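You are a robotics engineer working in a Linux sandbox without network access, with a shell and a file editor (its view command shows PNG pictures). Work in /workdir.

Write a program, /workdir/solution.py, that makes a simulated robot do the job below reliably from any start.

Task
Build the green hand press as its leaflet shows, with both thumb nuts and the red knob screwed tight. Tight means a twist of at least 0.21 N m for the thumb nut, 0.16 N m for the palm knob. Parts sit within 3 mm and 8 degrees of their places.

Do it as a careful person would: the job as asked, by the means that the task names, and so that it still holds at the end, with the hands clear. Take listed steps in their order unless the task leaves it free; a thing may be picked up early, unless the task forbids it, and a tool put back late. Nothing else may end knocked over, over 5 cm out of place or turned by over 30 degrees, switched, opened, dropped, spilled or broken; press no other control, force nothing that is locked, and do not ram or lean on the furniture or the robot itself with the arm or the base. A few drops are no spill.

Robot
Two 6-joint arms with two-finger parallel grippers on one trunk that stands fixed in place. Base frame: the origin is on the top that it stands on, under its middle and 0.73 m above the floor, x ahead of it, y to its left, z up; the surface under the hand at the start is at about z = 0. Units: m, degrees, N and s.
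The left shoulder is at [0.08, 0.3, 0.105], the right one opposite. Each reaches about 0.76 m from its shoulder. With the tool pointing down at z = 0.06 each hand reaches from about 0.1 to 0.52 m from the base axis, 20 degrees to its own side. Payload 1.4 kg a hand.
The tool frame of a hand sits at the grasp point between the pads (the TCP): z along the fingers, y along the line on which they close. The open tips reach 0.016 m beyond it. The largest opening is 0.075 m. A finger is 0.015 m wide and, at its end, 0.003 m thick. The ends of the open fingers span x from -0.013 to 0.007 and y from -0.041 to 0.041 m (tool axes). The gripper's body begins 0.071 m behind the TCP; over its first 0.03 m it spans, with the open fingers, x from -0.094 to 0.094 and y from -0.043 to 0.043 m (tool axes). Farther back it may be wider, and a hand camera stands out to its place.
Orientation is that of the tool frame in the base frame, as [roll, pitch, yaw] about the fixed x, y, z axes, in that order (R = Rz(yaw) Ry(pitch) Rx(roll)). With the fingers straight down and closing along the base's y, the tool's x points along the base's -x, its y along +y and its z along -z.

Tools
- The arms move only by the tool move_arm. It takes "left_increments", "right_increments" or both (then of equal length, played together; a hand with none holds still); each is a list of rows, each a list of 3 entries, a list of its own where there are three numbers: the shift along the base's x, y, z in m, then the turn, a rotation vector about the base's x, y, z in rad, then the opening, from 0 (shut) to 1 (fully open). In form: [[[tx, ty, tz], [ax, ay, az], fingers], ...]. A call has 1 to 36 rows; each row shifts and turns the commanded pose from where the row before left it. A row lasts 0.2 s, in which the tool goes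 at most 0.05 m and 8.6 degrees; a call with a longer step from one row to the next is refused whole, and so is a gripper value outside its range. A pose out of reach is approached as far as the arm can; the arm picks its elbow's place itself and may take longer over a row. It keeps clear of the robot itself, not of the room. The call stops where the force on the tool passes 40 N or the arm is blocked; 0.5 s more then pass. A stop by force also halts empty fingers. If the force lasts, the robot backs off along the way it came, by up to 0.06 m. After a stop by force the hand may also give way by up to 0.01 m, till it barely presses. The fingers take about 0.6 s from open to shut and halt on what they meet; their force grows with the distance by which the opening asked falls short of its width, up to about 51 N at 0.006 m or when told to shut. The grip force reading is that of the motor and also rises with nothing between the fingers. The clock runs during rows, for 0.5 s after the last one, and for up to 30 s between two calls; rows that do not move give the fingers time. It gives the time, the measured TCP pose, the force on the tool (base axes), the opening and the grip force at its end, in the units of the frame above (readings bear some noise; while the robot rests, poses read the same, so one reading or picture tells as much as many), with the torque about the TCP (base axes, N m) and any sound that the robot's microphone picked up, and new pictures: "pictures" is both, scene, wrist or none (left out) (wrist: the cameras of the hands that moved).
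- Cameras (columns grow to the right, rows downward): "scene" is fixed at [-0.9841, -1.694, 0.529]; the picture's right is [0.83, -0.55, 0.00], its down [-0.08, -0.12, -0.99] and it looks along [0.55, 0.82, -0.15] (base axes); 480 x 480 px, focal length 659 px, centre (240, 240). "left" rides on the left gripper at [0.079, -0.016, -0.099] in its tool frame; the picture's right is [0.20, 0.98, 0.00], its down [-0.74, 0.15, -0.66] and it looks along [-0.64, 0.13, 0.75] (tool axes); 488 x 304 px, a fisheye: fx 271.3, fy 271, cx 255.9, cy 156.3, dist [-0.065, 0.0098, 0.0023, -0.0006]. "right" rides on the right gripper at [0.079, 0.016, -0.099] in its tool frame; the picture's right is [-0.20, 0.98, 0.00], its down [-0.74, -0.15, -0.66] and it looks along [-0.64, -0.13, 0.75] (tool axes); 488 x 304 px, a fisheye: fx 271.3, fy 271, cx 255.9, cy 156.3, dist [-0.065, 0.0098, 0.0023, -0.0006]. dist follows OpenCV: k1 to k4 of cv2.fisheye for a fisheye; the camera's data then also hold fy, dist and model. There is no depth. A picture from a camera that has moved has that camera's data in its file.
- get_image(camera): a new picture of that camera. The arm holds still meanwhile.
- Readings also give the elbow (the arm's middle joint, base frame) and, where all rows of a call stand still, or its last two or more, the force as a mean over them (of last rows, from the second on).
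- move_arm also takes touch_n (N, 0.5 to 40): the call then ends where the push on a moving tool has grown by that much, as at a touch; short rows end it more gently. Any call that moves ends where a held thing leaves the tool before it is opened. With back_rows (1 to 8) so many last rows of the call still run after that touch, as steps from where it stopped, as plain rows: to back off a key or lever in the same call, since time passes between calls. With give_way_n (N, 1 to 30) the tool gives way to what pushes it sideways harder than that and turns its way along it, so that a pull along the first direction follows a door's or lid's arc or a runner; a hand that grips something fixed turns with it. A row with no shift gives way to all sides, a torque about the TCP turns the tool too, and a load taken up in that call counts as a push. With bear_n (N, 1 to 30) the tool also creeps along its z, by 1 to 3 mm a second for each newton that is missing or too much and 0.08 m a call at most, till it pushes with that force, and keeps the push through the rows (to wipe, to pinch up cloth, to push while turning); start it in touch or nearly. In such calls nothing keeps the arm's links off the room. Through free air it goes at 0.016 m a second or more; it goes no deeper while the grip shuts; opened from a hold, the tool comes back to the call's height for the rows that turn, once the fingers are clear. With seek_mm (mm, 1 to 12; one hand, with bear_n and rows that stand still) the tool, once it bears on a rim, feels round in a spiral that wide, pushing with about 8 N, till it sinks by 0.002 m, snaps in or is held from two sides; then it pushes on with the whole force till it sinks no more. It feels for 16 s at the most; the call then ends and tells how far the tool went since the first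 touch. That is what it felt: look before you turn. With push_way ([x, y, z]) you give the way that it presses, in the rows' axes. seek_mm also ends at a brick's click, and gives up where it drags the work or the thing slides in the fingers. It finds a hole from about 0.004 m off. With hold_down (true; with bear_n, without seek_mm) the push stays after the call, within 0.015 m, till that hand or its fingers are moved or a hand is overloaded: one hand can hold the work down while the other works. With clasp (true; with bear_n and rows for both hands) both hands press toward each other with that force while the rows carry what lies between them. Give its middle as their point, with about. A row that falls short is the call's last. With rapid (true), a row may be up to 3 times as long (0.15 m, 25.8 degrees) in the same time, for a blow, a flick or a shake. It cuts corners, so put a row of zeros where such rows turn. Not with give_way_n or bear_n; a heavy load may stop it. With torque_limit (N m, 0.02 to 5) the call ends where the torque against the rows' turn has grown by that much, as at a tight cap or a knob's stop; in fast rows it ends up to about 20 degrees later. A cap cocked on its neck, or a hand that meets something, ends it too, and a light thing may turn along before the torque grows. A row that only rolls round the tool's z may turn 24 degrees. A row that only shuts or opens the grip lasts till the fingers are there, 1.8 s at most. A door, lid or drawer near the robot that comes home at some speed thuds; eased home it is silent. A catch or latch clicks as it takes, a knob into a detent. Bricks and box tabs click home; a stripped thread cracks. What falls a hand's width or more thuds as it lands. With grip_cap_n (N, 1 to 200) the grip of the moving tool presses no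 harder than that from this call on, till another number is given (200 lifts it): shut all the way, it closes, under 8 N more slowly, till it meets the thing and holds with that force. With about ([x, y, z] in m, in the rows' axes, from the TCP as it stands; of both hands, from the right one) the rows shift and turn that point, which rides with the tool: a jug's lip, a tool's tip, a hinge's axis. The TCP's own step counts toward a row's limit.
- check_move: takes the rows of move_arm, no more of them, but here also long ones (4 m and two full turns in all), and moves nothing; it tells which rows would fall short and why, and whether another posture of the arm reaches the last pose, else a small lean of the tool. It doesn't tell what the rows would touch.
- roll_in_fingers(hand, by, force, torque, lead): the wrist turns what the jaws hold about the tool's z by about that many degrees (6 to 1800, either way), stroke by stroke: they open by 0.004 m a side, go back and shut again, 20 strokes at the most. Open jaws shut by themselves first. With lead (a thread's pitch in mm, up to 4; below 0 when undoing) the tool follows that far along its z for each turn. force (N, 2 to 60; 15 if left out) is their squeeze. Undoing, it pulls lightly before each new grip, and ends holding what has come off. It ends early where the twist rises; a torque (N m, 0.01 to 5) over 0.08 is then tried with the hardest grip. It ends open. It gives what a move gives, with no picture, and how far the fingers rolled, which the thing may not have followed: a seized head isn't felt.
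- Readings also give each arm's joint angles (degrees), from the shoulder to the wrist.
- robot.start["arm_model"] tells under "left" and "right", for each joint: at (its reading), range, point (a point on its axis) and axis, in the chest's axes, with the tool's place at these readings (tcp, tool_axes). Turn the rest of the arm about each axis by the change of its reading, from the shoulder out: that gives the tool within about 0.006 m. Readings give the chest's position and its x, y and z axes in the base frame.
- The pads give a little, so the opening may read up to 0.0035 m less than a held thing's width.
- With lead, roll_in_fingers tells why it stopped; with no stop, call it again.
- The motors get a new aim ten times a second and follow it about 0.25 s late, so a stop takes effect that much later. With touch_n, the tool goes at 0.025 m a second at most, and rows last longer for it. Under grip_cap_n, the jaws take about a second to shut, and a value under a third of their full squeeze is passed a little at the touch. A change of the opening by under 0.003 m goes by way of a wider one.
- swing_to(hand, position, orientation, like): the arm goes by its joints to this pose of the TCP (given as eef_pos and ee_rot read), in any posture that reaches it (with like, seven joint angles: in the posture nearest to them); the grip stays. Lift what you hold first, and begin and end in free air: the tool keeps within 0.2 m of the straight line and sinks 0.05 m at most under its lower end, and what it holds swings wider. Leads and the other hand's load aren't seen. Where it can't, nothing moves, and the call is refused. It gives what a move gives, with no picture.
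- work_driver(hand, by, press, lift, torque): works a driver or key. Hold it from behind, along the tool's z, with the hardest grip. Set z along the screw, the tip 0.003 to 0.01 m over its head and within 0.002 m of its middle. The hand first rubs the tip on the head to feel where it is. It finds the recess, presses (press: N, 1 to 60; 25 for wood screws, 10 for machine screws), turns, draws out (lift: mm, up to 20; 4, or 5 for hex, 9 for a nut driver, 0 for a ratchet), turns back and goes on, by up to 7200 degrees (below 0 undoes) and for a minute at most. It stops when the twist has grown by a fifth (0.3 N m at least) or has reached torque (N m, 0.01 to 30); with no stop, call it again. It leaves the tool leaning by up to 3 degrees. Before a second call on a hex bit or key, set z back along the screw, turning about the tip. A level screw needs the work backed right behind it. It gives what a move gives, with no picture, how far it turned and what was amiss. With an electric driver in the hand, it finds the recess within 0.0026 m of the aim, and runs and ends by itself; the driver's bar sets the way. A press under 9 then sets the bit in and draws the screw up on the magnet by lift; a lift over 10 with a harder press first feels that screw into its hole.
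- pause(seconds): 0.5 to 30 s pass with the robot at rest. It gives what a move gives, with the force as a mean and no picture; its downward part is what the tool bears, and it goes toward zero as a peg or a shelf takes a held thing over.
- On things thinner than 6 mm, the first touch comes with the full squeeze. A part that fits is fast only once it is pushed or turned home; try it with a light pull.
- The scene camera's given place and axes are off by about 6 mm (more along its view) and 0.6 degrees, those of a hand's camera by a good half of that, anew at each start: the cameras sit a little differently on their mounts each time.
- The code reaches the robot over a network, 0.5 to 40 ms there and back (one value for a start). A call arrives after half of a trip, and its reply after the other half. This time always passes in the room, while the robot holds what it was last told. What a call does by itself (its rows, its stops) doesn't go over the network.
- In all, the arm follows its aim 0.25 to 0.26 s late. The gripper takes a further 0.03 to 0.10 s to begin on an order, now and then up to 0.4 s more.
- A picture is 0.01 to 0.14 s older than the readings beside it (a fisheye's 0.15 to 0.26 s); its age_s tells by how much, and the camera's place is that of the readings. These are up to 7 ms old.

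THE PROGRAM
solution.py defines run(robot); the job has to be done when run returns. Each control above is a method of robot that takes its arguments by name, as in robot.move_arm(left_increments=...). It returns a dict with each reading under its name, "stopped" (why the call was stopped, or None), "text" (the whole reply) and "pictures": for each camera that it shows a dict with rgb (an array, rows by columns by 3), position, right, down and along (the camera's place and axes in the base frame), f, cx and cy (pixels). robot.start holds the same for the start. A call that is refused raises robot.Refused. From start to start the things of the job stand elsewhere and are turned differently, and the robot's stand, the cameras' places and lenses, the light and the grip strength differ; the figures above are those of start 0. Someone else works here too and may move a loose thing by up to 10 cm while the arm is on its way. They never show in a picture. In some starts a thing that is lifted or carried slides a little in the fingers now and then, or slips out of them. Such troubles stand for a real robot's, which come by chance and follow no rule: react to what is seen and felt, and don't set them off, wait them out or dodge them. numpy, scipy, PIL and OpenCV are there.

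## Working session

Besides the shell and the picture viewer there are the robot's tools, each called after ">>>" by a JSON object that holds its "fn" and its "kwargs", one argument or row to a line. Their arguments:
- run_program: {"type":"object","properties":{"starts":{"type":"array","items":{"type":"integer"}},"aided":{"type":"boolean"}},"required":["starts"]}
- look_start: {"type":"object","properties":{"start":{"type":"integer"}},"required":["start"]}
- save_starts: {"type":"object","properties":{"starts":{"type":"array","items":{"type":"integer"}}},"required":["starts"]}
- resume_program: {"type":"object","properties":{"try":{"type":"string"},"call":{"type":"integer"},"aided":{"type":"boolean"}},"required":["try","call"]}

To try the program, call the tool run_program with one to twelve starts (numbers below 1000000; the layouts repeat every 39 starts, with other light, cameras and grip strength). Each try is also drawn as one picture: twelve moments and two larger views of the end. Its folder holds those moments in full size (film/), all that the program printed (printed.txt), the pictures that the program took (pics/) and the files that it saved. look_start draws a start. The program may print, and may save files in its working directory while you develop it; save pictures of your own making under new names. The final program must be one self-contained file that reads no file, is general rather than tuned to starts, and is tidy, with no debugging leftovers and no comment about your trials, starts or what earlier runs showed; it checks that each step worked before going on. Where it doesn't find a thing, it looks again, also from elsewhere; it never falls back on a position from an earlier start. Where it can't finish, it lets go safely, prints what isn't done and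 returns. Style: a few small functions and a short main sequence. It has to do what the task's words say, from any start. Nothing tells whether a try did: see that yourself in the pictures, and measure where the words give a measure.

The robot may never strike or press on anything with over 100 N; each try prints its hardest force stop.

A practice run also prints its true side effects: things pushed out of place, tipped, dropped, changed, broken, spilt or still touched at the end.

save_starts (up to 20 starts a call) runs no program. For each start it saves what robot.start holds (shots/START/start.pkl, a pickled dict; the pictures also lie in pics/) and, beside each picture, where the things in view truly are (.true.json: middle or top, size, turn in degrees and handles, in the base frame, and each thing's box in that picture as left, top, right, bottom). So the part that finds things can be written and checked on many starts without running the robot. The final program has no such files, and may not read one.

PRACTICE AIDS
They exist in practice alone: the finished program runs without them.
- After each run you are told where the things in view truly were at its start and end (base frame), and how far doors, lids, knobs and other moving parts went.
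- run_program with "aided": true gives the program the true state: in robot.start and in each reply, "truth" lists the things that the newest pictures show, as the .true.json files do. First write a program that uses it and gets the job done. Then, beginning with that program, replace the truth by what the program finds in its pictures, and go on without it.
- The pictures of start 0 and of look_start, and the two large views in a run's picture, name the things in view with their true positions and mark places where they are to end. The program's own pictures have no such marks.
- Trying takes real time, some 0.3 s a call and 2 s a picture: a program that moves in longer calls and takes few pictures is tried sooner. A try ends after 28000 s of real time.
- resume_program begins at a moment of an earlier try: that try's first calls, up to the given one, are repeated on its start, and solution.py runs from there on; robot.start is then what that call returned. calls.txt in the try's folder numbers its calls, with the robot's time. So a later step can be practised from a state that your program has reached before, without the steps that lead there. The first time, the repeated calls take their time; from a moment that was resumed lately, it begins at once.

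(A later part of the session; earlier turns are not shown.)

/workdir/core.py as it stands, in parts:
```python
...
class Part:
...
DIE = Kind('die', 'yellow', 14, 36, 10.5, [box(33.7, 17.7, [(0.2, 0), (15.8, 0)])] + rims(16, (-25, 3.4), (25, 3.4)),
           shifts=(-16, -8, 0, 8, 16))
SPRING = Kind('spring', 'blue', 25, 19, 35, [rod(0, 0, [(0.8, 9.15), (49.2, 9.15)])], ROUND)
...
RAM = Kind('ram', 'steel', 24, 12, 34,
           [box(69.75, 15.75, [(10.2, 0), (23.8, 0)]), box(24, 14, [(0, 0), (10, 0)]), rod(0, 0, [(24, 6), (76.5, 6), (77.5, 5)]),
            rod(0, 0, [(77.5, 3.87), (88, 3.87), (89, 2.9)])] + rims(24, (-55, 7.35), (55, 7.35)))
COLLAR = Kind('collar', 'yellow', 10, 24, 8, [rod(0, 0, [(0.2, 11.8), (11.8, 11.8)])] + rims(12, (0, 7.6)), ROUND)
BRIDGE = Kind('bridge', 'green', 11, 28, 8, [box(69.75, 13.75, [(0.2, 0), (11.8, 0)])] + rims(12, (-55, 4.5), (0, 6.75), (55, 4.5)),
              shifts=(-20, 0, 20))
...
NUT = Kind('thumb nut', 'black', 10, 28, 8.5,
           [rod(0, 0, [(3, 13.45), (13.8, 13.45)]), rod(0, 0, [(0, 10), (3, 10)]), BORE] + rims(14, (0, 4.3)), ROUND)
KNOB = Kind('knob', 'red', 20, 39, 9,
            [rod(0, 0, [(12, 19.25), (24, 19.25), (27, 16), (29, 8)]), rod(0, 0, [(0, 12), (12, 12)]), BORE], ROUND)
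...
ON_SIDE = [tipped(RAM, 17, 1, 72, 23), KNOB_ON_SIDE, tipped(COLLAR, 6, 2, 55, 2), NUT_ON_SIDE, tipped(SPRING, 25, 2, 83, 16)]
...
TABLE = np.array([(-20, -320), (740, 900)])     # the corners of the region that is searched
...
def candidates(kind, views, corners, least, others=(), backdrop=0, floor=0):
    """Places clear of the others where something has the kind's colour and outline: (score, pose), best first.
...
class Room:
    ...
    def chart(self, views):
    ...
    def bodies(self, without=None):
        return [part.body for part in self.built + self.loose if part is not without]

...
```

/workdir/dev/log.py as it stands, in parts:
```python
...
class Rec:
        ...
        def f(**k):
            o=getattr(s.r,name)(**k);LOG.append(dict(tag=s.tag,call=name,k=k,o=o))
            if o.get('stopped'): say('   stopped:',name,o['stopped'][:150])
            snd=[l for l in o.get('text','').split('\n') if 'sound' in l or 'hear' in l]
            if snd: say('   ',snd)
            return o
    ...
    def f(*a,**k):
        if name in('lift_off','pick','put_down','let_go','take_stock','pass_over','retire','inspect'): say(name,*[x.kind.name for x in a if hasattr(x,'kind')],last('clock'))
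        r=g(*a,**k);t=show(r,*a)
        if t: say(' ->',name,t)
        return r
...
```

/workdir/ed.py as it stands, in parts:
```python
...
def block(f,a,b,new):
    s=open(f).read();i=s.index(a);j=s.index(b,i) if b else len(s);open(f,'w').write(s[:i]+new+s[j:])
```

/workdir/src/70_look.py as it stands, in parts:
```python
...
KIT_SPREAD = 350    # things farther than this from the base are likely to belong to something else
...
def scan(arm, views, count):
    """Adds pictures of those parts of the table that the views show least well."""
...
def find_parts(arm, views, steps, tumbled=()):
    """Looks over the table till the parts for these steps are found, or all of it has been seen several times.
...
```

```bash
cd /workdir; cat src/50_arm.py src/30_view.py
```

```text
# ---------------------------------------------------------------- moving an arm

TUCKED = np.array([0, -30, 105, 70, 0, 0]) * DEG     # high over the table
SPARE_TRAVEL = np.array([3, 3, 20, 0.4, 5, 2]) * DEG  # kept from the joints' limits
SLACK = np.array([.13, .25, .25, .35, .45, .55]) * DEG   # how far friction lets each joint stand from its aim
SHAKE = SLACK * np.linspace(1.4, 0.35, 8)[:, None] * (2 * [(1, -1, 1, 1, 1, 1), (1, 1, -1, -1, 1, 1),
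                                                           (-1, 1, -1, -1, -1, -1), (-1, -1, 1, 1, -1, -1)])
PINCH = np.array([-1, 0, 10.])                       # between the fingertips, in tool axes
SPARE = 6                                            # how far each open finger stands from a part


def joint_line(a, b):
    return np.linspace(a, b, int(abs(b - a).max() / (1.5 * DEG)) + 2)


class Arm:
    """One arm. Postures are joint angles as read; poses are true ones, once the arm is calibrated."""

    def __init__(self, robot, side, room):
        self.robot, self.side, self.room = robot, side, room
        self.chain = self.as_read = Chain(robot.start, side)
        self.limits = self.chain.low + SPARE_TRAVEL, self.chain.high - SPARE_TRAVEL
        self.aim = self.note(robot.start)      # where the tool, as read, would rest if nothing held it back
        self.mount = self.given_mount = inv(self.aim) @ camera_pose(robot.start['pictures'][side])
        self.opening, self.load, self.tried = 75., None, []
        self.view = View(self, robot.start['pictures'][side])
        self.table_hue = table_hue(self.view)
        room.arms.append(self)

    @property
    def tool(self):
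        return self.chain.tool(self.q)

    def posture_for(self, pose):
        return self.as_read.solve(pose, self.q, self.chain.low - 0.1, self.chain.high + 0.1)[0]

    def note(self, reply):
        """Takes in a reply; returns the tool's pose as read."""
        axes = Rotation.from_euler('xyz', reply[self.side + '_ee_rot'], degrees=True).as_matrix()
        pose = frame(axes, np.multiply(reply[self.side + '_eef_pos'], 1000))
        self.q = self.chain.posture(reply[self.side + '_joint angles'])
        self.q = self.posture_for(pose)         # the pose is read more finely than the joints
        self.gap, self.torque = reply[self.side + '_finger_gap'] * 1000, reply[self.side + '_wrist_torque']
        return pose

    def look(self):
        self.note(self.robot.pause(seconds=0.5))
        self.view = View(self, self.robot.get_image(camera=self.side)['pictures'][self.side])
        return self.view

    def solve(self, goal, q=None, tip=PINCH):
        q = self.chain.guess(goal) if q is None else np.broadcast_to(q, goal.shape[:-2] + (6,))
        return self.chain.solve(goal, q, *self.limits, tip)

    def outline(self):
        """Boxes round the hand and the limbs, for the other arm to keep clear of."""
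        points, axes, tool = self.chain.links(self.q)
        hand = hand_balls(self.gap, self.side)
        limbs, radii = arm_balls(points, axes)
        groups = (apply(tool, hand[:, :3]), hand[:, 3:]), (limbs[:4], radii[:4, None]), (limbs[4:], radii[4:, None])
        return [slab(*np.c_[(c - r).min(0), (c + r).max(0)].ravel()) for c, r in groups]

    def clearance(self, q, gap=None, without=None, floor=None):
        """The least room round the arm in posture q. Without a floor, the load is left out and the fingers may touch down."""
        points, axes, tool = self.chain.links(q)
        hand = hand_balls(self.opening if gap is None else gap, self.side)
        if self.load and floor is not None:
            load = apply(self.load.pose, self.load.kind.points)
            hand = np.r_[hand, np.c_[load, np.ones(len(load))]]
        centres, (limbs, radii) = apply(tool, hand[:, :3]), arm_balls(points, axes)
        room = self.room.distance(np.concatenate([centres, limbs], -2), self, without) - np.r_[hand[:, 3], radii]
        low = centres[..., 2] - hand[:, 3] - (-15 * (hand[:, 2] > -30) if floor is None else floor)
        wrist = distance([STAND], limbs[..., 4:, :]) - radii[4:]
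        return np.min([gaps.min(-1) for gaps in (room, low, wrist, self.own_room(q, hand))], axis=0)

    def own_room(self, q, hand):
        """How far the hand's balls are from the upper arm and the stand; the robot judges that by its readings."""
        points, _, tool = self.as_read.links(q)
        centres = apply(tool, hand[:, :3])
        offset, upper = centres - points[..., 1:2, :], points[..., 2:3, :] - points[..., 1:2, :]
        share = (offset * upper).sum(-1, keepdims=True).clip(0) / (upper * upper).sum(-1, keepdims=True)
        beside = norm(offset - share * upper, axis=-1) - np.where(hand[:, 0] > 10, 52, 66)
        return np.minimum(beside, distance([STAND], centres)) - hand[:, 3]

    def row(self, a, b, share=1):
        return [((b - a)[:3, 3] * share / 1000).tolist(), (turn_of(b @ inv(a)) * share).tolist(), self.opening / 75]

    def allows(self, path):
        """Whether the robot would let the arm go through these postures."""
        aims = [self.aim, *self.as_read.tool(np.array(path))]
        reply = self.robot.check_move(**{self.side + '_increments': list(map(self.row, aims, aims[1:]))})
        return 'fall short' not in reply['text']

    def follow(self, path, stride=35, **options):
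        """Moves along a path of postures; returns why it stopped early, or None."""
        poses = self.chain.tool(path)
        steps = np.maximum(norm(np.diff(poses[:, :3, 3], axis=0), axis=1),
                           340 * norm(turn_of(poses[1:] @ inv(poses[:-1])), axis=1))
        way = np.r_[0, np.cumsum(steps + 1e-6)]
        marks = np.r_[np.linspace(0, way[-1], int(way[-1] / stride) + 2)[1:], way[-1]]
        path = np.transpose([np.interp(marks, way, joint) for joint in path.T])
        for i in range(0, len(path), 33):
            stop = self.send(self.as_read.tool(path[i:i + 33]), **options)
            if stop:
                return stop

    def send(self, aims, **options):
        rows, longest = [], 3 if options.get('rapid') else 1
        for aim in aims:
            shift, spin, _ = self.row(self.aim, aim)
            count = int(max(norm(shift) / 0.048, norm(spin) / (8.4 * DEG)) / longest) + 1
            rows += [self.row(self.aim, aim, 1 / count)] * count
            self.aim = aim
        reply = self.robot.move_arm(**{self.side + '_increments': rows}, pictures='none', **options)
        reached = self.note(reply)
        stop = reply['stopped'] or next((key for key in reply if 'out of reach' in key), None)
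        if stop:
            self.aim = reached
        if self.load and self.gap < self.load.kind.width - 5:
            kind, self.load = self.load.kind, None
            self.room.dropped.add(kind.name)
            self.open_for(kind)
            raise Trouble(f'the {kind.name} slipped out of the fingers')
        return stop

    def straight(self, goal, tip=PINCH, **options):
        """Moves the tool along a line."""
        here, t = self.tool, np.linspace(0, 1, 25)[:, None]
        axes = turn(t * turn_of(goal @ inv(here))) @ here[:3, :3]
        tips = (1 - t) * apply(here, tip[None]) + t * apply(goal, tip[None])
        return self.follow(self.solve(frame(axes, tips - axes @ tip), self.q, tip)[0], **options)

    def grip(self, opening, **options):
        self.opening = opening
        self.send([self.aim] * 2, **options)

    def open_for(self, kind):
        self.grip(kind.width + 2 * SPARE)

    def settle(self, goal, tip=PINCH, within=0.7):
        """Shakes the joints loose just over the goal and comes down on it, till their give is made up for."""
        path = self.solve(np.array([at(z=z) @ goal for z in [5] * 9 + [3, 1.5, 0, 0]]), self.q, tip)[0]
        wanted = apply(self.chain.tool(path[-1]), tip[None])
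        path[:8] += SHAKE
        stop = norm((goal - self.tool)[:3, 3]) > 8 and self.straight(at(z=5) @ goal, tip, stride=8)
        for _ in range(4):
            stop = stop or self.send(self.as_read.tool(path.clip(self.chain.low, self.chain.high)))
            off = (apply(self.tool, tip[None]) - wanted)[0] * [1, 1, 0.4]
            if stop or norm(off) < within:
                return stop
            self.aim = self.as_read.tool(self.q + (path[-1] - self.q) * (0.1 if norm(off) > 2 else 0.4))

    def route(self, goal, widening):
        """Postures that lead to the goal through free air. The room asked for widens away from tight ends."""
        ends = np.array([self.q, goal])
        tight = self.clearance(ends, floor=self.room.floor) - 1.5

        def free(a, b):
            path = joint_line(a, b)
            need = (tight + widening * abs(path[:, None] - ends).max(-1) / DEG).min(1).clip(max=18)
            return (self.clearance(path, floor=self.room.floor) > need).all()

        def exits(q):
            tucked = TUCKED + [q[0], 0, 0, 0, 0, q[5]]
            ways = [q + u * (tucked - q + DICE.normal(0, 15 * DEG, 6) * (k % 2))
                    for k, u in enumerate(np.linspace(0.05, 1, 24))]
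            return [q] + [w for w in np.clip(ways, *self.limits) if free(q, w)]

        if free(*ends):
            return ends
        routes = [(self.q, a, b, goal) for a, b in product(exits(self.q), exits(goal))]
        routes.sort(key=lambda r: norm(np.diff(r, axis=0) * [1, 1, 1, .6, .5, .3], axis=1).sum())
        return next((r for r in routes[::max(1, len(routes) // 80)] if free(r[1], r[2])), None)

    def climb(self, q):
        """Postures that lead straight up from q, as far as there is room, till the hand is over all loose things."""
        tool = self.chain.tool(q)
        lowest = apply(tool @ self.load.pose, self.load.kind.points)[:, 2].min() if self.load else tool[2, 3] - 16
        path = self.solve(np.array([at(z=z) @ tool for z in np.arange(0, max(105 - lowest, 1), 10)]), q)[0]
        room = self.clearance(path, floor=0)
        return path[:1 + np.cumprod(room[1:] > min(room[0], 10) - 1.5).sum()]

    def pass_along(self, path):
        stop = abs(path[-1] - path[0]).max() > 1e-6 and self.follow(path)
        if stop:
            raise Trouble(f'the arm was stopped on its way: {stop}')

    def travel(self, goal):
        self.pass_along(self.climb(self.q))
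        route = next((r for r in (self.route(goal, w) for w in (0.7, 0.2, 0)) if r is not None), None)
        if route is None:
            raise Trouble('there is no free way for the arm')
        for a, b in zip(route, route[1:]):
            self.pass_along(joint_line(a, b))

    def come_down(self, goal):
        """Goes to a posture from straight above it."""
        descent = self.climb(goal)[::-1]
        self.travel(descent[0])
        self.pass_along(descent)


# ---------------------------------------------------------------- pictures and model fitting

FINGER = [(-42, -55, 2.4, 18.8), (-11.5, -29.5, 0.6, 7.2), (16, -5.4, -0.3, 2.3)]   # z, back edge, inner and outer face


def fingers(gap, sections=FINGER):
    def ring(side, z, back, inner, outer):
        y0, y1 = sorted((side * (gap / 2 + inner), side * (gap / 2 + outer)))
        return [(7.3, y1, z), (back, y1, z), (back, y0, z), (7.3, y0, z)]
    return [Solid([ring(side, *c) for c in sections], (-.4, -.4, -.4)) for side in (1, -1)]


def palm(gap):
    return fingers(gap, [(-66, -75, 2.8, 25), FINGER[0]]) + [slab(-94, 9, -50, 50, -90, -57)]


class Lens:
    def __init__(self, picture):
        self.focal, self.centre = np.array([picture['f'], picture['fy']]), np.array([picture['cx'], picture['cy']])
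        self.bend, self.size = np.array(picture['dist'], float), np.array(picture['rgb'].shape[1::-1])

    def project(self, points):
        r = np.hypot(points[..., 0], points[..., 1])
        t = np.minimum(np.arctan2(r, points[..., 2]), 1.5)
        scale = t * np.polyval(np.r_[self.bend[::-1], 1], t * t) / np.maximum(r, 1e-9)
        return self.centre + self.focal * scale[..., None] * points[..., :2]

    def shows(self, pixels, border=4):
        return ((pixels > border) & (pixels < self.size - 1 - border)).all(-1)


def camera_pose(picture):
    axes = Rotation.from_matrix(np.transpose([picture['right'], picture['down'], picture['along']]))
    return frame(axes.as_matrix(), np.multiply(picture['position'], 1000))


class View:
    """One picture of a hand camera, with the joint readings that go with it."""

    def __init__(self, arm, picture):
        self.arm, self.lens, self.rgb, self.gap = arm, Lens(picture), picture['rgb'], arm.gap
        self.image = cv2.GaussianBlur(self.rgb.astype(np.float32), (0, 0), 0.6)
        self.q = arm.posture_for(camera_pose(picture) @ inv(arm.given_mount))
        self.fitted = [part.body for part in arm.room.built[1:]]

    @property
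    def tool(self):
        return self.arm.chain.tool(self.q)

    @property
    def pose(self):
        return self.tool @ self.arm.mount

    @property
    def hand(self):
        return fingers(self.gap, FINGER[::2]) + palm(self.gap), self.tool

    def pixels(self, points):
        return self.lens.project(apply(inv(self.pose), points))

    def mask(self, bodies):
        """The pixels that the bodies cover."""
        mask = np.zeros(self.rgb.shape[:2], np.uint8)
        for solids, pose in bodies:
            for s in solids:
                along = np.linspace(s.starts, s.ends, 5).reshape(-1, 3)
                cv2.fillConvexPoly(mask, cv2.convexHull(np.int32(self.pixels(apply(pose, along)))), 1)
        return mask

    @cached_property
    def colours(self):
        """A mask for each colour, told by how its hue differs from the table's; and one of usable pixels."""
        logs = np.log(cv2.GaussianBlur(self.image, (0, 0), 0.7) + 4)
        red, warm = np.moveaxis(-np.diff(logs) - self.arm.table_hue, -1, 0)
        yellow = warm - 1.35 * red
        usable = cv2.dilate(self.mask([self.hand] + self.fitted) | (self.image.max(2) < 3), np.ones((9, 9), np.uint8)) == 0
        wood = np.float32((yellow > -0.14) & (yellow < 0.07) & (abs(warm) < 0.15) & usable)
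        light = logs[..., 1] - (cv2.blur(logs[..., 1] * wood, (61, 61)) + 1e-3 * np.median(logs[..., 1])) / (
            cv2.blur(wood, (61, 61)) + 1e-3)
        grey = (abs(yellow) < 0.2) & (warm > -0.48)
        coils = cv2.morphologyEx(np.uint8((warm < -0.38) & (yellow < 0.2)), cv2.MORPH_CLOSE, np.ones((5, 5), np.uint8)) > 0
        glare = (self.image[..., 1] > 238) & (light > 0.4)      # brass may shine white
        table = (wood > 0) & ~coils & (light > -0.6) & (light < 0.4)
        return dict(usable=usable, table=table, bare=table & (red > -0.045), blue=coils,
                    yellow=(abs(red) < 0.26) & (yellow > np.where(light > 0.5, 0.12, 0.35)) | glare,
                    green=(red < -0.3) & (yellow > 0.3), red=(red > 0.35) & (warm < 0.12),
                    steel=grey & (warm < -0.15) & (light > -0.1), black=grey & (warm < -0.15 - 0.2 * light) & (light < 0.3))

    @cached_property
    def plain(self):
        """The image with the springs filled in, so that only their outlines are left."""
        wide, narrow = (cv2.getStructuringElement(cv2.MORPH_ELLIPSE, (size, size)) for size in (17, 5))
        inside = cv2.erode(cv2.morphologyEx(np.uint8(self.colours['blue']), cv2.MORPH_CLOSE, wide), narrow)
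        blue = np.float32(self.colours['blue'])[..., None]
        paint = cv2.blur(self.image * blue, (19, 19)) / (cv2.blur(blue, (19, 19))[..., None] + 1e-6)
        share = cv2.GaussianBlur(np.float32(inside), (0, 0), 0.8)[..., None]
        return self.image + share * (paint - self.image)


def visible_edges(lens, solids, M, covers):
    """Points on the edges that a camera sees of solids at M (camera axes), about one to three pixels."""
    eye, found = inv(M)[:3, 3], []
    for s in solids:
        facing = [((eye - s.starts) * n).sum(1) > 0 for n in s.beside]
        rim = facing[0] != facing[1]
        k = np.nonzero(rim | (facing[0] & s.sharp))[0]
        length = norm(lens.project(apply(M, s.starts[k])) - lens.project(apply(M, s.ends[k])), axis=1) / 3
        count = np.maximum(length, 1).astype(int)
        k, n = np.repeat(k, count), np.repeat(count, count)
        share = (np.arange(len(k)) - np.repeat(np.cumsum(count) - count, count) + 0.5) / n
        way = s.ends[k] - s.starts[k]
        found.append((s.starts[k] + way * share[:, None], unit(way), s.beside[0][k] + s.beside[1][k],
                      rim[k, None] * np.array(s.tint), np.minimum(np.repeat(length, count) / n, 1)))
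    edges = [np.concatenate(column) for column in zip(*found)]
    seen = lens.shows(lens.project(apply(M, edges[0])))
    for others, N, margin in [(solids, M, -0.15)] + covers:
        points, eye = apply(inv(N) @ M, edges[0]), inv(N)[:3, 3]
        for s in others:
            seen &= ~s.hides(points, eye, margin)
    return [column[seen] for column in edges]


def match_edges(view, edges, M, reach):
    """Finds each edge point in the picture, within reach pixels: its pixel, its normal and a weight."""
    points, ways, outward, tints, weights = edges
    here, ahead, outside = (view.lens.project(apply(M, points + d)) for d in (0, 0.1 * ways, 0.1 * outward))
    along = unit(ahead - here)
    across = np.c_[-along[:, 1], along[:, 0]]
    across *= np.where(((outside - here) * across).sum(1) < 0, -1, 1)[:, None]
    steps = np.arange(-reach - 1.5, reach + 1.51, 0.5)
    lines = here[:, None] + across[:, None] * steps[:, None]
    profile = sum(cv2.remap(view.plain, np.float32(lines + a * along[:, None]), None, cv2.INTER_CUBIC,
                            borderMode=cv2.BORDER_REPLICATE) for a in (-1, 0, 1)) / 3
    slope, steps = norm(profile[:, 2:] - profile[:, :-2], axis=2), steps[2:-2]
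    before, middle, after = slope[:, :-2], slope[:, 1:-1], slope[:, 2:]
    hue = (np.log(np.maximum(profile, 0) + 8) * tints[:, None]).sum(2)
    leaves_hue = np.clip((hue[:, :-4] - hue[:, 4:]) / 0.1, 0.15, 1)
    score = ((middle >= before) & (middle >= after)) * leaves_hue * np.sqrt(middle) * np.exp(-0.85 * (steps / reach) ** 2)
    best = np.arange(len(points)), score.argmax(1)
    before, middle, after = before[best], middle[best], after[best]
    shift = steps[best[1]] + 0.25 * (before - after) / np.minimum(before - 2 * middle + after, -1e-6)
    return here + across * shift[:, None], across, (score[best] > 0) * np.clip((middle - 2) / 10, 0, 1) * weights


@dataclass
class Fit:
    view: View
    M: np.ndarray           # the body in camera axes
    firmness: np.ndarray    # how firmly the edges fix each of the six ways it can move
    quality: float          # the share of its visible edges that lie on edges of the picture
    size: float             # how many edge points were visible

    @property
    def pose(self):
        return self.view.pose @ self.M

    @property
    def evidence(self):
        return self.size * (self.quality - 0.45)


def fit(view, solids, pose, spread, covers=(), tries=3):
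    """Lays the solids' edges on the picture, starting from a pose known to within spread (own axes)."""
    camera = inv(view.pose)
    covers = [(others, camera @ N, 1.5) for others, N in covers]
    expected, prior, rng = camera @ pose, np.diag(1 / np.square(spread)), np.random.default_rng(0)

    def settle(M, reaches):
        for reach in reaches:
            edges = visible_edges(view.lens, solids, M, covers)
            if len(edges[0]) < 10:
                return Fit(view, expected, np.zeros((6, 6)), 0, 0)
            points, (targets, across, weights) = edges[0], match_edges(view, edges, M, reach)
            for _ in range(4):
                here = view.lens.project(apply(M, points))
                miss = ((here - targets) * across).sum(1)
                g = ((view.lens.project(apply(M, points + 0.01 * np.eye(3)[:, None])) - here) * across).sum(2).T / 0.01
                J, w = np.c_[g, np.cross(points, g)], weights / (1 + (5 * miss / reach) ** 2) ** 1.5
                H = J.T @ (J * w[:, None])
                M = M @ twist(-np.linalg.solve(H + prior, J.T @ (w * miss) + prior @ untwist(inv(expected) @ M)))
        return Fit(view, M, H, (weights * (abs(miss) < 0.7)).sum() / edges[4].sum(), edges[4].sum())

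    best = settle(expected, (8, 6, 4, 3, 2, 2))
    for k in range(tries):
        jolt = rng.normal(size=6) * np.minimum(spread, [2, 2, 2, .015, .015, .015])
        other = settle(best.M @ twist(jolt), (5, 3, 2, 2)) if k else settle(expected, (3, 2, 2, 2))
        best = max(best, other, key=lambda f: f.quality)
    return best


def fit_fingers(view):
    def attempt(pose, tries=0):
        return fit(view, fingers(view.gap), pose, [4, 4, 4, .01, .01, .01], [(palm(view.gap), pose)], tries)
    starts = [view.tool @ at(*shift) for shift in product((-3.5, 3.5), repeat=3)]
    return attempt(max(map(attempt, starts), key=lambda f: f.quality).pose, tries=4)
```

```bash
cd /workdir; mkdir -p old/ctx10a; cp src/* old/ctx10a/; cat > tmp/e1.py <<'EOF'
import sys; sys.path.insert(0,'.')
from ed import *
block('src/70_look.py','def find_parts(',None,'''def find_parts(arm, views, steps):
    """Looks over the table till the parts for these steps are found, or all of it has been seen several times.

    Tells whether all were found. Parts of other kinds are taken to lie where they did.
    """
    room, names = arm.room, [step.kind.name for step in steps]
    others = [part for part in room.loose if part.kind.name not in names]
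    tumbled = [kind for kind in ON_SIDE if kind.name in room.dropped]
    for count, least in zip((6 if tumbled else 4, 2, 2, 2, 2, 2), (0.5, 0.5, 0.45, 0.4, 0.35, 0.3)):
        scan(arm, views, count)
        room.loose = others.copy()
        for name in (kind.name for kind in (RAM, BRIDGE, DIE, KNOB, COLLAR, NUT, SPRING)):
            kinds = {step.kind for step in steps if step.kind.name == name} | {k for k in tumbled if k.name == name}
            for _ in range(names.count(name)):
                found = [(score - 0.003 * max(norm((pose - room.built[0].pose)[:2, 3]) - KIT_SPREAD, 0), Part(kind, pose))
                         for kind in kinds for score, pose in candidates(kind, views, TABLE, least, room.bodies())]
                score, part = max(found, key=lambda f: f[0], default=(0, None))
                room.loose += [part] * bool(score > least)
        room.chart(views)
        if len(room.loose) == len(others + steps):
            return True
    return False

''')
EOF
cat ed.py; cat dev/m2.py; cat dev/log.py | head -80
```

```text
def sub(f,a,b):
    s=open(f).read();assert s.count(a)==1,(f,a,s.count(a));open(f,'w').write(s.replace(a,b))
def block(f,a,b,new):
    s=open(f).read();i=s.index(a);j=s.index(b,i) if b else len(s);open(f,'w').write(s[:i]+new+s[j:])

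def run(robot):
    robot=Rec(robot)
    try:
        if STATE: room=restore(robot,STATE);left,right=room.arms
        else:
            room=Room();left,right=Arm(robot,'left',room),Arm(robot,'right',room)
            right.follow(joint_line(right.q,TUCKED))
            survey(left);checkpoint(room,0)
        for i in range(len(room.built)-1,10):
            do_step(left,LEAFLET[i]);checkpoint(room,i+1)
        retire(room.arms)
    except Exception: traceback.print_exc(limit=-2)
    finally: save();print('built',len(room.built)-1,'cpu',time.process_time())

# ---- dev logging
import pickle,io,base64,time,traceback
LOG=[];FITS=[];LAST=[];EV=[];_print=print
np.set_printoptions(precision=2,suppress=True,linewidth=200)
def sh(M): return np.r_[M[:3,3],Rotation.from_matrix(M[:3,:3]).as_euler('xyz',degrees=True)]
def say(*a): _print(f'[{len(LOG)-1}]',*a,file=TXT)
TXT=open('dev.txt','w',buffering=1)
class Rec:
    def __init__(s,robot): s.r=robot;s.start=robot.start;s.Refused=robot.Refused;s.tag='';LOG.append(dict(tag='start',call='start',k={},o=robot.start))
    def __getattr__(s,name):
        def f(**k):
            o=getattr(s.r,name)(**k);LOG.append(dict(tag=s.tag,call=name,k=k,o=o))
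            if o.get('stopped'): say('   stopped:',name,o['stopped'][:150])
            snd=[l for l in o.get('text','').split('\n') if 'sound' in l or 'hear' in l]
            if snd: say('   ',snd)
            return o
        return f
KINDS=[BASE,DIE,SPRING,RAM,COLLAR,BRIDGE,NUT,KNOB]+TUMBLED
def kn(k): return k.name+(f'~{TUMBLED.index(k)}' if k.righted else '')
_fit=fit
def fit(view,solids,pose,spread,covers=(),tries=3):
    f=_fit(view,solids,pose,spread,covers,tries);k=[k for k in KINDS if k.solids is solids] or [BASE]*(len(solids)>8)
    if k:
        say('  fit',k[0].name,f'q{f.quality:.2f} n{f.size:.0f}','moved',sh(inv(pose)@f.pose));LAST.append((k[0].name,f.quality,f.size,f.pose,f.view.pose,np.array(spread)))
        e=visible_edges(view.lens,solids,f.M,[(o,inv(view.pose)@N,1.5) for o,N in covers])
        FITS.append((max(i for i,l in enumerate(LOG) if l['call'] in('get_image','start')),k[0].name,f.quality,view.lens.project(apply(f.M,e[0]))))
    return f
def traced(name,show=lambda r,*a:''):
    g=globals()[name]
    def f(*a,**k):
        if name in('lift_off','pick','put_down','let_go','take_stock','pass_over','retire','inspect'): say(name,*[x.kind.name for x in a if hasattr(x,'kind')],last('clock'))
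        r=g(*a,**k);t=show(r,*a)
        if t: say(' ->',name,t)
        return r
    globals()[name]=f
def pitch_of(g): return round(np.arctan2(-g[2,0],-g[2,2])/DEG)
def checkpoint(room,name):
    st=dict(built=[(p.kind.name,p.pose) for p in room.built],loose=[(kn(p.kind),p.pose) for p in room.loose],bare=np.packbits(room.bare),floor=room.floor,
      arms=[dict(side=a.side,chain=a.chain.__dict__,as_read=a.as_read.__dict__,load=a.load and (a.load.kind.name,a.load.pose),**{k:getattr(a,k) for k in('q','limits','aim','mount','given_mount','opening','table_hue','gap')}) for a in room.arms])
    pickle.dump(st,open(f'state_{name}_{len(LOG)-1+CALL0}.pkl','wb'))
def restore(robot,st):
    K={kn(k):k for k in KINDS};K['fallen']=TUMBLED[4];room=Room();room.floor=st['floor']
    room.built,room.loose=[[Part(K[n],p) for n,p in st[k]] for k in('built','loose')]
    room.bare=np.unpackbits(st['bare'])[:room.bare.size].reshape(room.bare.shape)>0;room.chart([])
    for d in st['arms']:
        a=Arm.__new__(Arm);a.__dict__.update(d);a.chain,a.as_read=Chain.__new__(Chain),Chain.__new__(Chain);a.chain.__dict__.update(d['chain']);a.as_read.__dict__.update(d['as_read']);a.robot,a.room,a.tried=robot,room,[]
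        for c in(a.chain,a.as_read): c.__dict__.setdefault('give',0)
        if (a.chain.home==a.as_read.home).all(): a.chain=a.as_read
        if robot: a.note(robot.start)
        a.load=d['load'] and Part(K[d['load'][0]],d['load'][1]);room.arms.append(a)
    room.arms[0].look()
    return room
def save():
    pickle.dump(LOG,open('log.pkl','wb'));pickle.dump(EV,open('ev.pkl','wb'));pickle.dump(FITS,open('fits.pkl','wb'))

def print(*a,**k): say('PRINT',*a);_print(f'[{len(LOG)-1}]',*[str(x)[:110] for x in a],**k)
NAMES={'die':'brass die','ram':'press ram','bridge':'press bridge','spring':'return spring','collar':'stop collar','thumb nut':'thumb nut','knob':'palm knob'}
def true_near(kind,pose):
    t=next((l['o']['truth'] for l in LOG[::-1] if l['o'].get('truth') is not None),[]);t=t['things'] if isinstance(t,dict) else t
    t=[(np.array(x['centre'])*1000,x['yaw'],x['tilt']) for x in t if x['name']==NAMES[kind.name]]
    return min(t,key=lambda x:norm(x[0]-pose[:3,3])) if t else None
def last(k): return next(l['o'][k] for l in LOG[::-1] if k in l['o'])
def event(tag,arm,step,home,**k):
    pose=arm.tool@arm.load.pose;t=true_near(step.kind,pose)
    EV.append(dict(tag=tag,i=len(LOG)-1,step=LEAFLET.index(step),home=home,pose=pose,tool=arm.tool,true=t,force=arm.force,fits=LAST[-3:],clock=last('clock'),**k))
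    return f"{sh(inv(home)@pose)+[0,0,step.z,0,0,0]} F {arm.force} true {t} t{last('clock')}"
traced('choose_grip',lambda r,arm,part,step=0:f'{kn(part.kind)} {part.pose[:2,3]} merit {r[0]:.1f} pitch {pitch_of(r[1])} at {r[1][:3,3]} q {r[2]/DEG} direct {r[3]}')
traced('calibrate',lambda r,arm,ff,bf,*a:f'{(arm.as_read.home-arm.chain.home)/DEG} {sh(r)}\n{np.array([sh(inv(r)@f.pose) for f in bf])}' if len(bf)>5 else '')
traced('find_parts',lambda r,arm,*a:f'wall {arm.room.wall} '+' '.join(f'{kn(p.kind)}{p.pose[:2,3]}' for p in arm.room.loose))
traced('locate',lambda r,view,part:f'{kn(part.kind)} {sh(part.pose)} true {true_near(part.kind,part.pose)}')
traced('identify',lambda r,views,part,up:f'{kn(part.kind)} {sh(part.pose)} true {true_near(part.kind,part.pose)}')
traced('sight',lambda r,arm,step:event('sight',arm,step,r)+f' in hand {sh(arm.load.pose)} gap {arm.gap:.1f}')
traced('lower',lambda r,arm,step,home,h:f'to {h:.0f} '+event('lower',arm,step,home,h=h,short=r))
traced('next_aside',lambda r,m:f'{len(m)} {r}')
traced('pass_gate',lambda r,arm,step,home,gate:f'{step.kind.name} {gate}')
def mtraced(c,name,show):
    g=getattr(c,name)
    def f(s,*a,**k):
        r=g(s,*a,**k);t=show(r,s,*a)
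```

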